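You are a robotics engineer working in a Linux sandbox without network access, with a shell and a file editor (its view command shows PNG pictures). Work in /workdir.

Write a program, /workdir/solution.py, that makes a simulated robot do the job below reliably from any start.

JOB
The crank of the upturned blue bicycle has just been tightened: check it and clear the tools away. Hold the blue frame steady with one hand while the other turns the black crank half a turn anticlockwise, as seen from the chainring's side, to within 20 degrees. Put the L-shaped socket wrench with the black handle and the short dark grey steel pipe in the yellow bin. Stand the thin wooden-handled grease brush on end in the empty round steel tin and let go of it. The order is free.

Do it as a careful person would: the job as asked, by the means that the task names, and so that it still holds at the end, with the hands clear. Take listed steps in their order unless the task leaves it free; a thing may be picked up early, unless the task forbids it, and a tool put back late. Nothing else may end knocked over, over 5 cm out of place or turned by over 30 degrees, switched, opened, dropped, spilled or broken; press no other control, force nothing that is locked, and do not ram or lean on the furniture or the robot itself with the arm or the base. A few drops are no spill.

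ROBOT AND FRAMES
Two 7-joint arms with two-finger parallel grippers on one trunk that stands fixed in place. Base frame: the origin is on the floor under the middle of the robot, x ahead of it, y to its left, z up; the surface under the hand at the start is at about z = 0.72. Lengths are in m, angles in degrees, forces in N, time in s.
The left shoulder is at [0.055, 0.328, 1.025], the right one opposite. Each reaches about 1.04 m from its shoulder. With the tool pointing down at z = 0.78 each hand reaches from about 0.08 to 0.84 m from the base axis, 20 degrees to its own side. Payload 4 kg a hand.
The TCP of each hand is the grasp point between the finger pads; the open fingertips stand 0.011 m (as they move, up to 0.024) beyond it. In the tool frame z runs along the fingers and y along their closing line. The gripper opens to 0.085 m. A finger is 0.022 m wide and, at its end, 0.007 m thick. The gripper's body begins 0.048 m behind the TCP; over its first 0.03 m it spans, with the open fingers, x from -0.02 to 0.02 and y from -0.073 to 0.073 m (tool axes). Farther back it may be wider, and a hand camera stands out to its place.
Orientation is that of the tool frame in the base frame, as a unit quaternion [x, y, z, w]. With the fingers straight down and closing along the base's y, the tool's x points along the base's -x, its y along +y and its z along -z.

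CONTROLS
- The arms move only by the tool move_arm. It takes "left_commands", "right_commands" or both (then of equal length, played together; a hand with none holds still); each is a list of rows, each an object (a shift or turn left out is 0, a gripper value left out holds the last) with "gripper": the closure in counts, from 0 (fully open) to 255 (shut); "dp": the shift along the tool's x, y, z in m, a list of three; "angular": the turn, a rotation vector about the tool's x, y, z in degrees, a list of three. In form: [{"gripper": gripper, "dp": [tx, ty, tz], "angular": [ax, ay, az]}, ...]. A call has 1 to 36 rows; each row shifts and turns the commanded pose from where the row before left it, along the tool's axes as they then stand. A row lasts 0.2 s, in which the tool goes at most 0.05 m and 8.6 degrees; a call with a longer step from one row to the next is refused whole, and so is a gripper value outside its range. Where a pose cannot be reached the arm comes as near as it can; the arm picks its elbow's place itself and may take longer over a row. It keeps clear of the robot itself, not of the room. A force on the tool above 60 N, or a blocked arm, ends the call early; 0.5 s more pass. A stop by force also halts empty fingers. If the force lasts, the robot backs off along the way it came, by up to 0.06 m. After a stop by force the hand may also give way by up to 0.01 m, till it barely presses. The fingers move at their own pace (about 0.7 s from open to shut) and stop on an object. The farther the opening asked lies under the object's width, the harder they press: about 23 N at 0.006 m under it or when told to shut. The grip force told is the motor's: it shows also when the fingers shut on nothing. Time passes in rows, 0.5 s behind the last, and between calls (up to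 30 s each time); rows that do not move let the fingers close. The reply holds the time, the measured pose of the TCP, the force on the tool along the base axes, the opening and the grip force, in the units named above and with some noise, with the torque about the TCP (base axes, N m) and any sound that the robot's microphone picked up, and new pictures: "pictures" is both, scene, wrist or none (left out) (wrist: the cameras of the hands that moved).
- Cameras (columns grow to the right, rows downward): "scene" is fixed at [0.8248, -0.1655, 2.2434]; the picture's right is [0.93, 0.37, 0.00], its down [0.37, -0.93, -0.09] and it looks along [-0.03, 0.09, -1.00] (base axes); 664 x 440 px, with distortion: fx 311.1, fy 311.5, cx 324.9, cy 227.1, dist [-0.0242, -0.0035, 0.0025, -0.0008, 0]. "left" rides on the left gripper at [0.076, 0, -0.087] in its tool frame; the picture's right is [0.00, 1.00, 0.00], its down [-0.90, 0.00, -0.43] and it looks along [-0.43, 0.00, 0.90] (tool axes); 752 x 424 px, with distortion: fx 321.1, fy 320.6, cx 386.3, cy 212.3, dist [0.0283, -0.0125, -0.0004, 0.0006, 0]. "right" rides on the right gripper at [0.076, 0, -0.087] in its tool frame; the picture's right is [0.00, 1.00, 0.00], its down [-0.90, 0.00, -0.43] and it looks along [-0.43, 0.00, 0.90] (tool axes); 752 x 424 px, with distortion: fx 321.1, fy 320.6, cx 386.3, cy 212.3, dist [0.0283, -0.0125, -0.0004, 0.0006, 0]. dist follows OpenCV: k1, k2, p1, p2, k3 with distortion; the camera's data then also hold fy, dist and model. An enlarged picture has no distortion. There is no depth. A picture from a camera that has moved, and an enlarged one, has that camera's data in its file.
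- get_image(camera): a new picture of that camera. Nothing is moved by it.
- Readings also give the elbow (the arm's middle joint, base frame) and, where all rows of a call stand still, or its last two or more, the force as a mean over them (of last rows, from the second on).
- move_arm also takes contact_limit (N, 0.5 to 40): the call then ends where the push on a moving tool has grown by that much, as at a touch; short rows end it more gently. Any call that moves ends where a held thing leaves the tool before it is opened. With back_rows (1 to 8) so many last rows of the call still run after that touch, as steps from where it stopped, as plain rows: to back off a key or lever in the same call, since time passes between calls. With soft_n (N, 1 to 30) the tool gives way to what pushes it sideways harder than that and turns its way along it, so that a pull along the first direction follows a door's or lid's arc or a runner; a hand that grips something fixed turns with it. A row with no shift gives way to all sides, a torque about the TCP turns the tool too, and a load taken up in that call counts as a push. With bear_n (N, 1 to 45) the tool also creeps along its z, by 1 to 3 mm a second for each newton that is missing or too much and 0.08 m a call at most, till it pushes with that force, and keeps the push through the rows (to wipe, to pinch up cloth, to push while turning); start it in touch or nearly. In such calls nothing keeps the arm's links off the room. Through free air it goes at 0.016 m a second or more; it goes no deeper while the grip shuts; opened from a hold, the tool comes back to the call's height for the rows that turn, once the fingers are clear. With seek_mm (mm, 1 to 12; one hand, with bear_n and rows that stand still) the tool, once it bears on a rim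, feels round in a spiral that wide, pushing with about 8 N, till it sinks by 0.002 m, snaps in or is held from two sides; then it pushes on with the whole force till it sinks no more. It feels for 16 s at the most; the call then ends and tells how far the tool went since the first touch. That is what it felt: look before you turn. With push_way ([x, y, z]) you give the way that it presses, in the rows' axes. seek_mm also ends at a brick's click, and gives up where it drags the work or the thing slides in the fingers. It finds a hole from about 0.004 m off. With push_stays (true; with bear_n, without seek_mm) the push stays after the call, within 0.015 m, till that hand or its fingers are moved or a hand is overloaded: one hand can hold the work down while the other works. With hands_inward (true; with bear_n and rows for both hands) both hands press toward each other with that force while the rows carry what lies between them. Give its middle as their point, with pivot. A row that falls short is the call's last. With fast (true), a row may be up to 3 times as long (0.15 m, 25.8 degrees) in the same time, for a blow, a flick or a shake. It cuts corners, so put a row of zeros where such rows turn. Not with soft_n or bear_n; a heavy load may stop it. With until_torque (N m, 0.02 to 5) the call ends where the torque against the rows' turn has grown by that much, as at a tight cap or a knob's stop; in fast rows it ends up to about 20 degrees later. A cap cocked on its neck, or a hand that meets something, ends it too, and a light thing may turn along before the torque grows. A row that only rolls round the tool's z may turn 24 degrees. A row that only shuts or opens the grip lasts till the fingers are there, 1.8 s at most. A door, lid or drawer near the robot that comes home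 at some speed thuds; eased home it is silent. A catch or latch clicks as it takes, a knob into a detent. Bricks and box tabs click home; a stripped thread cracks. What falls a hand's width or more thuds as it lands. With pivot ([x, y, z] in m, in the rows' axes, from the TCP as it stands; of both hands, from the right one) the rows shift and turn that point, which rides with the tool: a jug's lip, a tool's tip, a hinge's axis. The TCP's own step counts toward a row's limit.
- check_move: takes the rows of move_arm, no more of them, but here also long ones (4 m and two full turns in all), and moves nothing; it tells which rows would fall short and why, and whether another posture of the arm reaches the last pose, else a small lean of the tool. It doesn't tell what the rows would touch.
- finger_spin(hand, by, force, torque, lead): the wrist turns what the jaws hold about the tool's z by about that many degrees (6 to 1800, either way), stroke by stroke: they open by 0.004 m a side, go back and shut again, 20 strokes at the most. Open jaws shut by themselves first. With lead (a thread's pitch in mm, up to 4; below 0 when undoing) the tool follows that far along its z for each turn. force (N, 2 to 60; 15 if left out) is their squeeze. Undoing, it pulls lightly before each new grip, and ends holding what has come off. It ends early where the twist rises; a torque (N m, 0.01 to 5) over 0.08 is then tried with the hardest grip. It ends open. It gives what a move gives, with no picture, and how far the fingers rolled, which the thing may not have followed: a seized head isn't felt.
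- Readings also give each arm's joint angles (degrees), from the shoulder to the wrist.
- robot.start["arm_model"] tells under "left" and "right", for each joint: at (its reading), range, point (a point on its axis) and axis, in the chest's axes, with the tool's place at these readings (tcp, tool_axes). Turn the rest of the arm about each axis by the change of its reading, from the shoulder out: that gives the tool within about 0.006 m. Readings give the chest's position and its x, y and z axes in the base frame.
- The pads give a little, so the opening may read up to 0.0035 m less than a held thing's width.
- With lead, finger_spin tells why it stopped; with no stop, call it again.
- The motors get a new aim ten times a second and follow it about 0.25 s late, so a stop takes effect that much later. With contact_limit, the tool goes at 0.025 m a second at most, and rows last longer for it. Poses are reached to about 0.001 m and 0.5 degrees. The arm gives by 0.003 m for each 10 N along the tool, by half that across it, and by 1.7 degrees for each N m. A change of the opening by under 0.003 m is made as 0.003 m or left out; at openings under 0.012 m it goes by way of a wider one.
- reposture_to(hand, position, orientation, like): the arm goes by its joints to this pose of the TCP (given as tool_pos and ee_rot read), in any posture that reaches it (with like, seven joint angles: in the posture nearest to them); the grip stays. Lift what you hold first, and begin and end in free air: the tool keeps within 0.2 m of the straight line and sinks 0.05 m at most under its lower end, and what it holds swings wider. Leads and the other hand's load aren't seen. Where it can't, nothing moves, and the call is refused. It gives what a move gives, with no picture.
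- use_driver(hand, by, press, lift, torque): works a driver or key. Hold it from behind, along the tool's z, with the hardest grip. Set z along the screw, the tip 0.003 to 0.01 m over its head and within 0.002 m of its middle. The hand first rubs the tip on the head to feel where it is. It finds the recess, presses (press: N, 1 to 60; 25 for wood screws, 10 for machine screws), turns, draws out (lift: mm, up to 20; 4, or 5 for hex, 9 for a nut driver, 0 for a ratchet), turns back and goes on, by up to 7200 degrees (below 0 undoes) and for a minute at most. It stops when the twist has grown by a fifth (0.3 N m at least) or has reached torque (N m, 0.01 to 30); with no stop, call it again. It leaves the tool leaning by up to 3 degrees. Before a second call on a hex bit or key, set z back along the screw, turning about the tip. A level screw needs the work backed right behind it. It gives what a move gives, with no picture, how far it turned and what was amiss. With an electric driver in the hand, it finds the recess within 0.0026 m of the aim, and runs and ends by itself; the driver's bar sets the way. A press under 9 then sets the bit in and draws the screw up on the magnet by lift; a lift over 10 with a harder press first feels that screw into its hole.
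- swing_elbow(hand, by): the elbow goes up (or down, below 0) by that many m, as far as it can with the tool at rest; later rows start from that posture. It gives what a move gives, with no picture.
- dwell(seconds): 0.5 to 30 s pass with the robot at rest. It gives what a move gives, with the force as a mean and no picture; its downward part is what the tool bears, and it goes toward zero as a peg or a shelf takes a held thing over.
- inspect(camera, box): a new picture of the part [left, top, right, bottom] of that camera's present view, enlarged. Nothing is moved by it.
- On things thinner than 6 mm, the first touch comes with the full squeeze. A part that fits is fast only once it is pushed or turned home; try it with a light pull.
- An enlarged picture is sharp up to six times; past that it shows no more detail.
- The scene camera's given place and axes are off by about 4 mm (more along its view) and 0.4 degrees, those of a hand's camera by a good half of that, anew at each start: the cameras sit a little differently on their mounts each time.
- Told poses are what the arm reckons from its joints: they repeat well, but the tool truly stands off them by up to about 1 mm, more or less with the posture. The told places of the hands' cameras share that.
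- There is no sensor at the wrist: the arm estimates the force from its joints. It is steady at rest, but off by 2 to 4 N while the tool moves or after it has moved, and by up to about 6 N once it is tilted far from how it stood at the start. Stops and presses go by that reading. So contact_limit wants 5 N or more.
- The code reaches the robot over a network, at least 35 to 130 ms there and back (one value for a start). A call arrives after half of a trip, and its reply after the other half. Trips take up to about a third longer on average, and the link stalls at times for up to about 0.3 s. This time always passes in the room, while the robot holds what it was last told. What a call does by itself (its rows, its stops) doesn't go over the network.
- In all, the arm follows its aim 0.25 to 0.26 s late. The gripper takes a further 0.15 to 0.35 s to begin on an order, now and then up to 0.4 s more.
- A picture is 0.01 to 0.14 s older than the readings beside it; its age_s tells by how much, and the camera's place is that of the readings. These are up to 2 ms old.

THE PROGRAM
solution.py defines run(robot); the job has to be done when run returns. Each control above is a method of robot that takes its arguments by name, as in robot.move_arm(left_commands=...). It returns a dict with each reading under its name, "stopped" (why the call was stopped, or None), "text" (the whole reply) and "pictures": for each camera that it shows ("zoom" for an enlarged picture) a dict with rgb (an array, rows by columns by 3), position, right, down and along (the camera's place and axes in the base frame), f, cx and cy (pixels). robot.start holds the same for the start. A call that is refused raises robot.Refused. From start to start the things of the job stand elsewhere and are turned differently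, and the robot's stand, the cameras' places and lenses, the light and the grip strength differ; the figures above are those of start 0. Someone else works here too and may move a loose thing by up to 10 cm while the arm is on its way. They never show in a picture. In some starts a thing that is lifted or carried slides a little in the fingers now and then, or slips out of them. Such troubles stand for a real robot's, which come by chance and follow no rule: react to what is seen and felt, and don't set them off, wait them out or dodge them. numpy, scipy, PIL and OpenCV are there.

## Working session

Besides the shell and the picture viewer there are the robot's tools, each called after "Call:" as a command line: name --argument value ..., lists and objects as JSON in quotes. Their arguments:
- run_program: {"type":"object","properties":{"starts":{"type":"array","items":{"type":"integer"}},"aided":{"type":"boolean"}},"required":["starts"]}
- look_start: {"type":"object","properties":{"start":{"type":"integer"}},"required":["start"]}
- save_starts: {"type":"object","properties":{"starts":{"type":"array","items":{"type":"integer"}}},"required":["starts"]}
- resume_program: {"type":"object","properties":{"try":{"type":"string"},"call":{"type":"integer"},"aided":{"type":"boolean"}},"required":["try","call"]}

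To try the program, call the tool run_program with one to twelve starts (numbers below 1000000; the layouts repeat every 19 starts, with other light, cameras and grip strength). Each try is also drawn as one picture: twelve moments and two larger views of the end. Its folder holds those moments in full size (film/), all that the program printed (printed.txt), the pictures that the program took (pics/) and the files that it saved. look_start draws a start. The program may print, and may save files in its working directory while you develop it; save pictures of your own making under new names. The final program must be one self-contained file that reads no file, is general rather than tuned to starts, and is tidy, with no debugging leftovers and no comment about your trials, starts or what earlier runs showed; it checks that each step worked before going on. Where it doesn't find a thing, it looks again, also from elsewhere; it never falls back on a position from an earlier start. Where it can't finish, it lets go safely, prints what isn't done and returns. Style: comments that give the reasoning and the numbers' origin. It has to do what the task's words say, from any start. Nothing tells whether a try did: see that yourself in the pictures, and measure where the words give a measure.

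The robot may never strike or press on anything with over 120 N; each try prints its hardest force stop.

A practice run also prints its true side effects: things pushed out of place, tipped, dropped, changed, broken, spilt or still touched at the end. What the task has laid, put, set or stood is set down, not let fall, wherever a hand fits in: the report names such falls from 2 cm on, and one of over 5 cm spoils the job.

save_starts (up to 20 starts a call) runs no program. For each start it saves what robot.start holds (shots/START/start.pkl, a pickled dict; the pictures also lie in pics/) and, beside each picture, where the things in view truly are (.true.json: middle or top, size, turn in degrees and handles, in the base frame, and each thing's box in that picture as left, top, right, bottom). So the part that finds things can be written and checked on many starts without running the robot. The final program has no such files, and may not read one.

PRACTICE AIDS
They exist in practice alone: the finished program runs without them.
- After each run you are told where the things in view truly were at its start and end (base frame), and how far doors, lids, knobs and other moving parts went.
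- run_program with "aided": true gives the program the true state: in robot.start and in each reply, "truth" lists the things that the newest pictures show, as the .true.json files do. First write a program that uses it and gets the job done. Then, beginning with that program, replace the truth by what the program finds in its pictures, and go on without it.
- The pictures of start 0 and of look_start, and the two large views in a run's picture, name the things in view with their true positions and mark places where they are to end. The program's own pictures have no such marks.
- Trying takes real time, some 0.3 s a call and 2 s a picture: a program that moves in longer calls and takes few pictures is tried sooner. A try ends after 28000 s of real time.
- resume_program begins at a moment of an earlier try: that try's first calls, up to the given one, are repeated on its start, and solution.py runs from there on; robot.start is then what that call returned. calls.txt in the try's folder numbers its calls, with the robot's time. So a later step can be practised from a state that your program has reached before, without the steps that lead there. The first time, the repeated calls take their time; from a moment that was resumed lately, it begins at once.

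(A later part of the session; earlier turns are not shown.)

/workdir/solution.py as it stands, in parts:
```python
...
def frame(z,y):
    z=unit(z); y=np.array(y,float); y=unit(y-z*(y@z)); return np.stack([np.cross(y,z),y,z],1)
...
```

View /workdir/v/m.png

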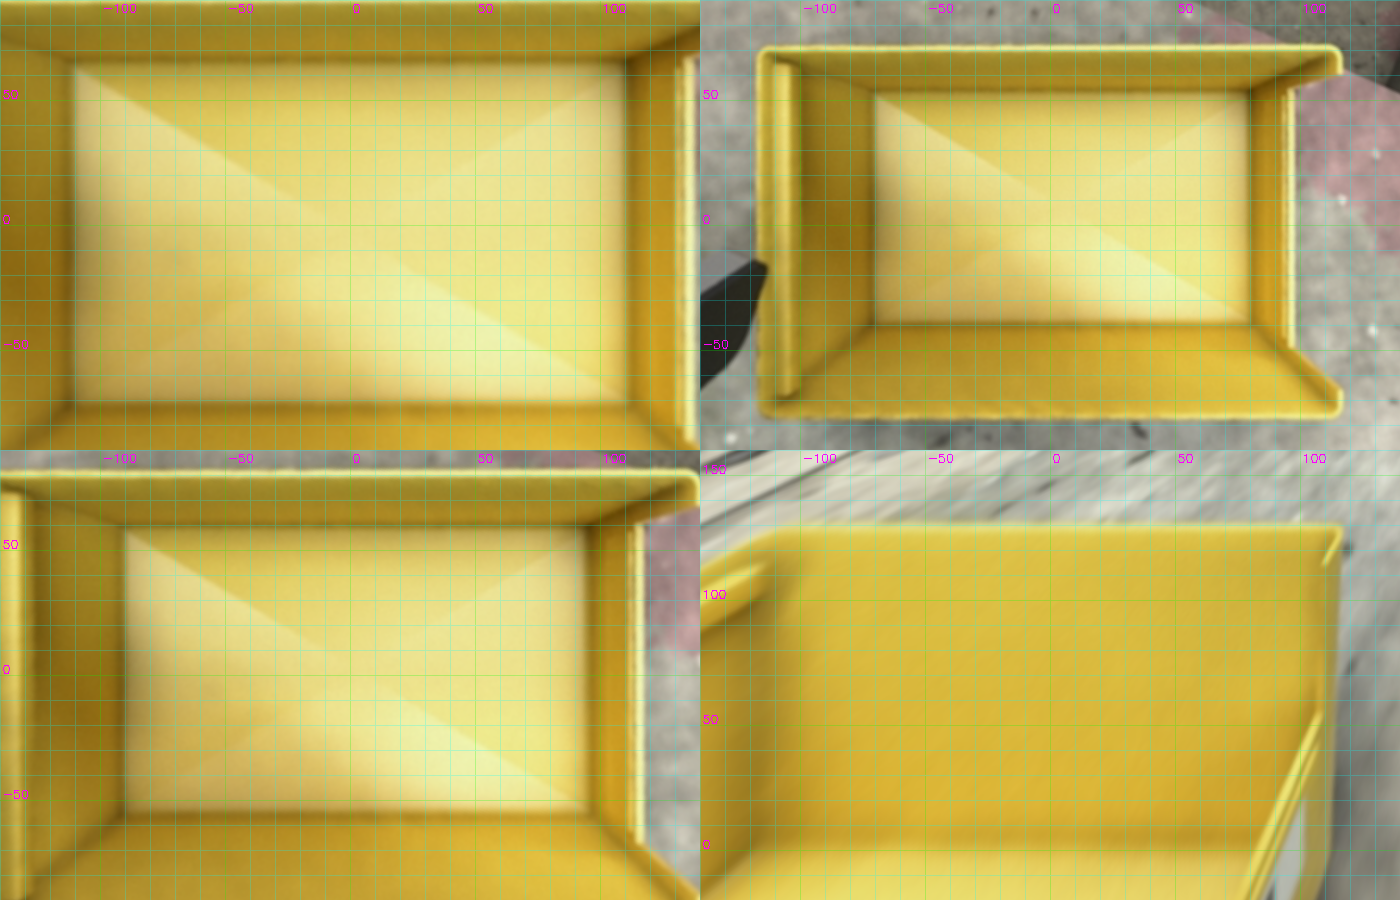

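View /workdir/v/m2.png

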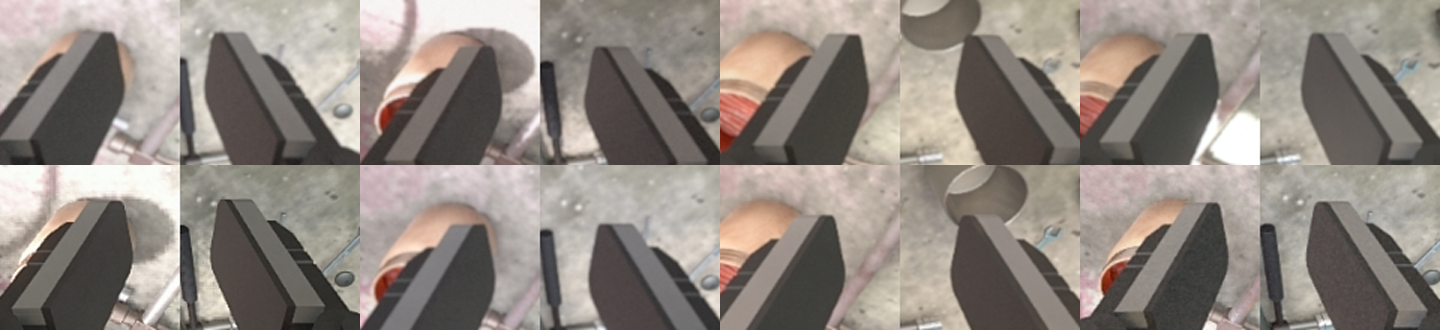

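```bash
cd /workdir; cat > dev/p0_head.py <<'E'
import itertools

import cv2
import numpy as np
from scipy import ndimage, optimize
from scipy.spatial.transform import Rotation

FLOOR = 0.72            # the surface that everything stands on (given with the job)
X, Y, Z = np.eye(3)


class Trouble(Exception):
    """A step did not work out; the text says what was seen or felt."""


# ---------------------------------------------------------------- geometry
# Poses are 4 x 4 matrices, lengths are in m and angles in degrees.

def unit(v):
    return np.asarray(v, float) / np.linalg.norm(v, axis=-1, keepdims=True)


def shift(x=0.0, y=0.0, z=0.0):
    pose = np.eye(4)
    pose[:3, 3] = x, y, z
    return pose


def turn(axis, degrees):
    pose = np.eye(4)
    pose[:3, :3] = Rotation.from_rotvec(np.radians(degrees) * axis).as_matrix()
    return pose


def aimed(origin, z_axis, y_axis):
    """The pose at origin with this z axis, and its y axis as near y_axis as can be."""
    z = unit(z_axis)
    x = unit(np.cross(y_axis, z))
    pose = shift(*origin)
    pose[:3, :3] = np.column_stack([x, np.cross(z, x), z])
    return pose


def placed(pose, points):
    """Points given in the frame(s) of pose, in the frame that pose is given in."""
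    return np.asarray(points) @ np.swapaxes(pose[..., :3, :3], -1, -2) + pose[..., None, :3, 3]


def twist(a, b):
    """The rotation vector (degrees, in a's axes) that turns pose a into pose b."""
    return Rotation.from_matrix(a[:3, :3].T @ b[:3, :3]).as_rotvec(degrees=True)


def apart(a, b):
    """Distance and angle between two poses."""
    return np.linalg.norm(a[:3, 3] - b[:3, 3]), np.linalg.norm(twist(a, b))


def between(a, b, step, angle):
    """Evenly spaced poses after a up to b, at most step and angle apart."""
    distance, degrees = apart(a, b)
    count = max(1, int(np.ceil(max(distance / step, degrees / angle))))
    way, vector = b[:3, 3] - a[:3, 3], twist(a, b)
    return [shift(*way * k / count) @ a @ turn(vector, k / count) for k in range(1, count + 1)]


def heading(pose):
    """The compass direction of a pose's x axis."""
    return np.degrees(np.arctan2(pose[1, 0], pose[0, 0]))


def wrapped(degrees):
    return (degrees + 180.0) % 360.0 - 180.0


inverse = np.linalg.inv

E
cat > dev/t_arm.py <<'E'
class Chain:
    """Kinematics of one arm, for whole batches of postures (joint angles in radians)."""

    def __init__(self, start, side):
        model = start["arm_model"][side]
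        chest = shift(*start["chest position"])
        chest[:3, :3] = np.transpose(start["chest axes"])
        self.zero = np.radians(model["at"])
        self.low, self.high = np.radians(model["range"]).T
        self.points = placed(chest, model["point"])
        self.axes = unit(np.array(model["axis"]) @ chest[:3, :3].T)
        self.tool = chest @ aimed(model["tcp"], model["tool_axes"][2], model["tool_axes"][1])
        self.skew = np.array([np.cross(np.eye(3), axis) for axis in self.axes])

    def forward(self, q):
        n = len(q)
        rot, offset = np.tile(np.eye(3), (n, 1, 1)), np.zeros((n, 3))
        points, axes = np.empty((n, 7, 3)), np.empty((n, 7, 3))
        for j, skew in enumerate(self.skew):
            points[:, j], axes[:, j] = rot @ self.points[j] + offset, rot @ self.axes[j]
            angle = (q[:, j] - self.zero[j])[:, None, None]
            rot = rot @ (np.eye(3) + np.sin(angle) * skew + (1 - np.cos(angle)) * (skew @ skew))
            offset = points[:, j] - rot @ self.points[j]
        motion = np.tile(np.eye(4), (n, 1, 1))
        motion[:, :3, :3], motion[:, :3, 3] = rot, offset
        return motion @ self.tool, points, axes

    def solve(self, goals, q, rounds=30):
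        lever = 0.3
        for _ in range(rounds):
            tool, points, axes = self.forward(q)
            swing = Rotation.from_matrix(goals[..., :3, :3] @ tool[:, :3, :3].transpose(0, 2, 1))
            error = np.hstack([goals[..., :3, 3] - tool[:, :3, 3], lever * swing.as_rotvec()])
            rates = np.concatenate([np.cross(axes, tool[:, None, :3, 3] - points), lever * axes], 2)
            normal = rates.transpose(0, 2, 1) @ rates + 1e-4 * np.eye(6)
            step = (rates @ np.linalg.solve(normal, error[..., None]))[..., 0]
            step *= 0.4 / np.maximum(np.abs(step).max(1, keepdims=True), 0.4)
            q = np.clip(q + step, self.low + 0.15, self.high - 0.15)
        return q, np.linalg.norm(error, axis=1) < 5e-4
E
cat > dev/e4.py <<'E'
import pickle
def run(robot):
    st=robot.start; last=[st]
    K={h:Chain(st,h) for h in('left','right')}
    def T(h):
        p=shift(*last[0][h+'_tool_pos']); p[:3,:3]=Rotation.from_quat(last[0][h+'_ee_rot']).as_matrix(); return p
    cmd={h:T(h) for h in K}
    def rep(h,tag=''):
        L=last[0]; c=[t for t in L['truth'] if t['name']=='crank']
        print(tag,'t=%.1f'%L['time_s'],h,'err',((T(h)-cmd[h])[:3,3]*1000).round(1),twist(cmd[h],T(h)).round(1),'q',np.round(L[h+'_joint angles']).astype(int),'F',L['left_force'],L['right_force'],'M',L[h+'_moment'],'open',L[h+'_opening'],L[h+'_grip_force'],L['stopped'],c and c[0]['now'])
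    def go(h,way,step=0.04,ang=8,tag='',**kw):
        rows=[];a=cmd[h]
        for b in way:
            for c in between(a,b,step,ang):
                rows.append({'dp':(inverse(a)@c)[:3,3].tolist(),'angular':twist(a,c).tolist()}); a=c
        for i in range(0,len(rows),36):
            last[0]=robot.move_arm(**{h+'_commands':rows[i:i+36]},**kw)
        cmd[h]=a; rep(h,tag)
    def grip(h,g,**kw):
        last[0]=robot.move_arm(**{h+'_commands':[{'gripper':g}]},**kw); rep(h,'grip')
    def repost(h,P,q):
        last[0]=robot.reposture_to(hand=h,position=P[:3,3].tolist(),orientation=Rotation.from_matrix(P[:3,:3]).as_quat().tolist(),like=np.degrees(q).tolist()); cmd[h]=P; rep(h,'repost')
    rng=np.random.default_rng(0)
    def plan(h,path):
        k=K[h]; q,ok=k.solve(path[0],rng.uniform(k.low,k.high,(300,7))*0.7); q0=q.copy(); worst=np.zeros(len(q)); trav=np.zeros(len(q)); ez=np.full(len(q),9.)
        for a,b in zip(path,path[1:]):
            for c in between(a,b,0.04,12):
                qn,o=k.solve(c,q,6); ok&=o; trav+=np.linalg.norm(qn-q,axis=1); q=qn
                worst=np.maximum(worst,np.abs(q/k.high)[:,[0,1,2,4,5,6]].max(1)); ez=np.minimum(ez,k.forward(q)[1][:,3,2])
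        c=worst+0.1*trav+100*~ok+10*(ez<1.05)+0.1*np.abs(q0[:,[0,2]]).sum(1); i=c.argmin()
        print(h,'plan',c[i].round(2),worst[i].round(2),trav[i].round(2),ez[i].round(2),np.degrees(q0[i]).round(),np.degrees(q[i]).round(),ok.sum())
        return c[i],q0[i]
    cr=[t for t in st['truth'] if t['name']=='crank'][0]
    bike=shift(*cr['pivot'])@turn(Z,-80)
    d=np.array([-np.cos(np.radians(30.5)),0,-np.sin(np.radians(30.5))])
    opts=[]
    for s in (1,-1):
        H=bike@aimed(0.30*d+0.005*Z,Y,s*np.cross(d,Y)); path=[H@shift(z=-0.28),H]
        opts.append((*plan('left',path),path))
    _,q,hp=min(opts,key=lambda o:o[0]); repost('left',hp[0],q)
    robot.get_image(camera='left')
    go('left',[hp[1]@shift(z=-0.05)]); go('left',[hp[1]],contact_limit=10)
    grip('left',255,pictures='both')
    opts=[]
    for s in (1,-1):
        G=aimed([0.108,-0.072,0],np.cos(np.radians(18))*Y+np.sin(np.radians(18))*X,s*Z)@shift(z=-0.002)
        arc=[bike@turn(Y,-a)@G for a in np.arange(25.5,205.6,6)]
        path=[shift(*-0.22*bike[:3,1])@arc[0]]+arc+[shift(*-0.1*bike[:3,1])@arc[-1]]
        opts.append((*plan('right',path),path))
    _,q,cp=min(opts,key=lambda o:o[0]); repost('right',cp[0],q)
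    robot.get_image(camera='right')
    grip('right',110)
    go('right',[cp[1]@shift(z=-0.05)],pictures='wrist'); go('right',[cp[1]],contact_limit=10)
    grip('right',255,pictures='both')
    arc=cp[2:-1]
    for i in range(0,len(arc),5): go('right',arc[i:i+5],pictures='scene',tag='arc')
    grip('right',110); go('right',[cp[-1]],pictures='both')
    last[0]=robot.dwell(seconds=3); robot.get_image(camera='scene')
    grip('left',0); go('left',[hp[0]],pictures='both')
E
cat dev/p0_head.py dev/t_arm.py dev/e4.py > solution.py
```

```text
(no output)
```

Call:
run_program --starts '[8]' --aided true

```text
start 8: the program crashed; ended at 20 s after 6 calls; force stops 0; side effects: bike is still touched; picture: runs/005_start8/film.png
truly, at the start (base frame, m): bicycle frame middle [1.019, 0.06, 1.018], turned -90.0 degrees; crank middle [0.964, 0.011, 1.289], turned to -0.5 degrees (shut 0.0, open 360.0); socket wrench middle [0.803, -0.172, 0.73], turned -168.0 degrees; spares bin middle [0.536, 0.377, 0.782], turned -82.0 degrees; steel pipe middle [0.847, -0.234, 0.732], turned -157.0 degrees; grease brush middle [0.382, -0.243, 0.727], turned -83.0 degrees; open tin middle [0.454, -0.032, 0.757], turned 175.0 degrees
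truly, at the end (base frame, m): bicycle frame middle [1.019, 0.06, 1.018], turned -90.0 degrees; crank middle [0.964, 0.011, 1.288], turned to -0.6 degrees (shut 0.0, open 360.0); socket wrench middle [0.803, -0.172, 0.73], turned -168.0 degrees; spares bin middle [0.536, 0.377, 0.782], turned -82.0 degrees; steel pipe middle [0.847, -0.234, 0.732], turned -157.0 degrees; grease brush middle [0.382, -0.243, 0.727], turned -83.0 degrees; open tin middle [0.454, -0.032, 0.757], turned 175.0 degrees; lower fork legs middle [0.933, 0.515, 1.304], slid to 0.0005 (shut 0.0, open 0.035); chain middle [1.011, -0.011, 1.279], turned to 8.6 degrees (shut -100.0, open 100.0); suspension fork middle [0.906, 0.542, 0.875], turned to -0.0 degrees (shut -70.0, open 70.0); chain middle [1.042, -0.079, 1.21], turned to -4.7 degrees (shut -100.0, open 100.0); rear brake cable middle [0.907, 0.532, 0.841]; gear cable middle [0.861, 0.533, 0.844]; chain middle [1.044, -0.123, 1.186], turned to 0.4 degrees (shut -100.0, open 100.0); 15 mm spanner middle [0.796, 0.247, 0.724], turned 165.0 degrees
truly, parts that move: crank turns from 0 (shut) to 360 (open) degrees: -0.5 at the start, -0.6 to -0.5 on the way, -0.6 at the end; lower fork legs slides from 0 (shut) to 35 (open) mm: 0.5 at the start, 0.5 to 0.5 on the way, 0.5 at the end; chain turns from -100 (shut) to 100 (open) degrees: 8.6 at the start, 8.6 to 8.6 on the way, 8.6 at the end; chain turns from -100 (shut) to 100 (open) degrees: 8.6 at the start, 8.6 to 8.6 on the way, 8.6 at the end; suspension fork turns from -70 (shut) to 70 (open) degrees: 0 at the start, 0 to 0 on the way, -0 at the end; chain turns from -100 (shut) to 100 (open) degrees: -4.7 at the start, -4.7 to -4.7 on the way, -4.7 at the end; chain turns from -100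 (shut) to 100 (open) degrees: 0.4 at the start, 0.4 to 0.4 on the way, 0.4 at the end
left plan 0.68 0.51 1.24 1.28 [ 24.  27.  -0. 121. -39. -64.  79.] [ 12.  52.   6.  66. -36. -32.  87.] 193
left plan 0.72 0.54 1.24 1.28 [ 14.  27. -13. 121. -39. -68. -96.] [  6.  52.  -7.  66. -36. -36. -84.] 188
repost t=12.8 left err [-0.4  0.4  0.5] [0.1 0.3 0. ] q [ 22  27  -3 121 -39 -65  80] F [0.1, -0.4, -0.5] [-0.6, -1.8, 0.0] M [0.08, -0.21, 0.33] open 0.0851 0.1 None -0.5
 t=14.7 left err [-0.2  0.2 -0. ] [0.2 0.1 0.1] q [ 13  46   4  79 -33 -39  84] F [-0.7, -0.4, -1.7] [-0.5, -1.9, -0.3] M [0.04, -0.45, 0.34] open 0.0851 0.0 None -0.5
 t=17.3 left err [ 0.1  0.1 -0.1] [ 0.1  0.2 -0. ] q [ 11  52   5  66 -36 -32  87] F [-1.4, -1.4, -1.8] [-0.4, -2.0, -0.2] M [-0.09, -0.39, 0.38] open 0.0851 0.1 None -0.5
grip t=19.4 left err [-1.  -3.1 -5.2] [-0.5  0.2 -0.1] q [ 12  52   4  67 -36 -32  87] F [-1.6, -4.3, -1.1] [-0.6, -1.9, -0.4] M [-0.03, -0.54, 0.64] open 0.0505 24.0 None -0.5
right plan 1.46 0.89 4.6 1.24 [ -3.  34. -59.  90. 135.  71.   4.] [ 33.  38.   4.  66. 156.   7. 135.] 72
right plan 1.11 0.57 4.82 1.26 [ 27.  23. -10.  91. -55. -53. -13.] [39. 39. 17. 66. 17. -6. 87.] 124
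Traceback (most recent call last):
  File "solution.py", line 166, in run
    _,q,cp=min(opts,key=lambda o:o[0]); repost('right',cp[0],q)
                                        ~~~~~~^^^^^^^^^^^^^^^^^
  File "solution.py", line 138, in repost
    last[0]=robot.reposture_to(hand=h,position=P[:3,3].tolist(),orientation=Rotation.from_matrix(P[:3,:3]).as_quat().tolist(),like=np.degrees(q).tolist()); cmd[h]=P; rep(h,'repost')
            ~~~~~~~~~~~~~~~~~~^^^^^^^^^^^^^^^^^^^^^^^^^^^^^^^^^^^^^^^^^^^^^^^^^^^^^^^^^^^^^^^^^^^^^^^^^^^^^^^^^^^^^^^^^^^^^^^^^^^^^^^^^^^^^^^^^^^^^^^^^^^^
Refused: it found no way there; nothing moved
```

```bash
cd /workdir; head -c 2600 runs/005_start8/printed.txt
```

```text
left plan 0.68 0.51 1.24 1.28 [ 24.  27.  -0. 121. -39. -64.  79.] [ 12.  52.   6.  66. -36. -32.  87.] 193
left plan 0.72 0.54 1.24 1.28 [ 14.  27. -13. 121. -39. -68. -96.] [  6.  52.  -7.  66. -36. -36. -84.] 188
repost t=12.8 left err [-0.4  0.4  0.5] [0.1 0.3 0. ] q [ 22  27  -3 121 -39 -65  80] F [0.1, -0.4, -0.5] [-0.6, -1.8, 0.0] M [0.08, -0.21, 0.33] open 0.0851 0.1 None -0.5
 t=14.7 left err [-0.2  0.2 -0. ] [0.2 0.1 0.1] q [ 13  46   4  79 -33 -39  84] F [-0.7, -0.4, -1.7] [-0.5, -1.9, -0.3] M [0.04, -0.45, 0.34] open 0.0851 0.0 None -0.5
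 t=17.3 left err [ 0.1  0.1 -0.1] [ 0.1  0.2 -0. ] q [ 11  52   5  66 -36 -32  87] F [-1.4, -1.4, -1.8] [-0.4, -2.0, -0.2] M [-0.09, -0.39, 0.38] open 0.0851 0.1 None -0.5
grip t=19.4 left err [-1.  -3.1 -5.2] [-0.5  0.2 -0.1] q [ 12  52   4  67 -36 -32  87] F [-1.6, -4.3, -1.1] [-0.6, -1.9, -0.4] M [-0.03, -0.54, 0.64] open 0.0505 24.0 None -0.5
right plan 1.46 0.89 4.6 1.24 [ -3.  34. -59.  90. 135.  71.   4.] [ 33.  38.   4.  66. 156.   7. 135.] 72
right plan 1.11 0.57 4.82 1.26 [ 27.  23. -10.  91. -55. -53. -13.] [39. 39. 17. 66. 17. -6. 87.] 124
Traceback (most recent call last):
  File "solution.py", line 166, in run
    _,q,cp=min(opts,key=lambda o:o[0]); repost('right',cp[0],q)
                                        ~~~~~~^^^^^^^^^^^^^^^^^
  File "solution.py", line 138, in repost
    last[0]=robot.reposture_to(hand=h,position=P[:3,3].tolist(),orientation=Rotation.from_matrix(P[:3,:3]).as_quat().tolist(),like=np.degrees(q).tolist()); cmd[h]=P; rep(h,'repost')
            ~~~~~~~~~~~~~~~~~~^^^^^^^^^^^^^^^^^^^^^^^^^^^^^^^^^^^^^^^^^^^^^^^^^^^^^^^^^^^^^^^^^^^^^^^^^^^^^^^^^^^^^^^^^^^^^^^^^^^^^^^^^^^^^^^^^^^^^^^^^^^^
Refused: it found no way there; nothing moved
```

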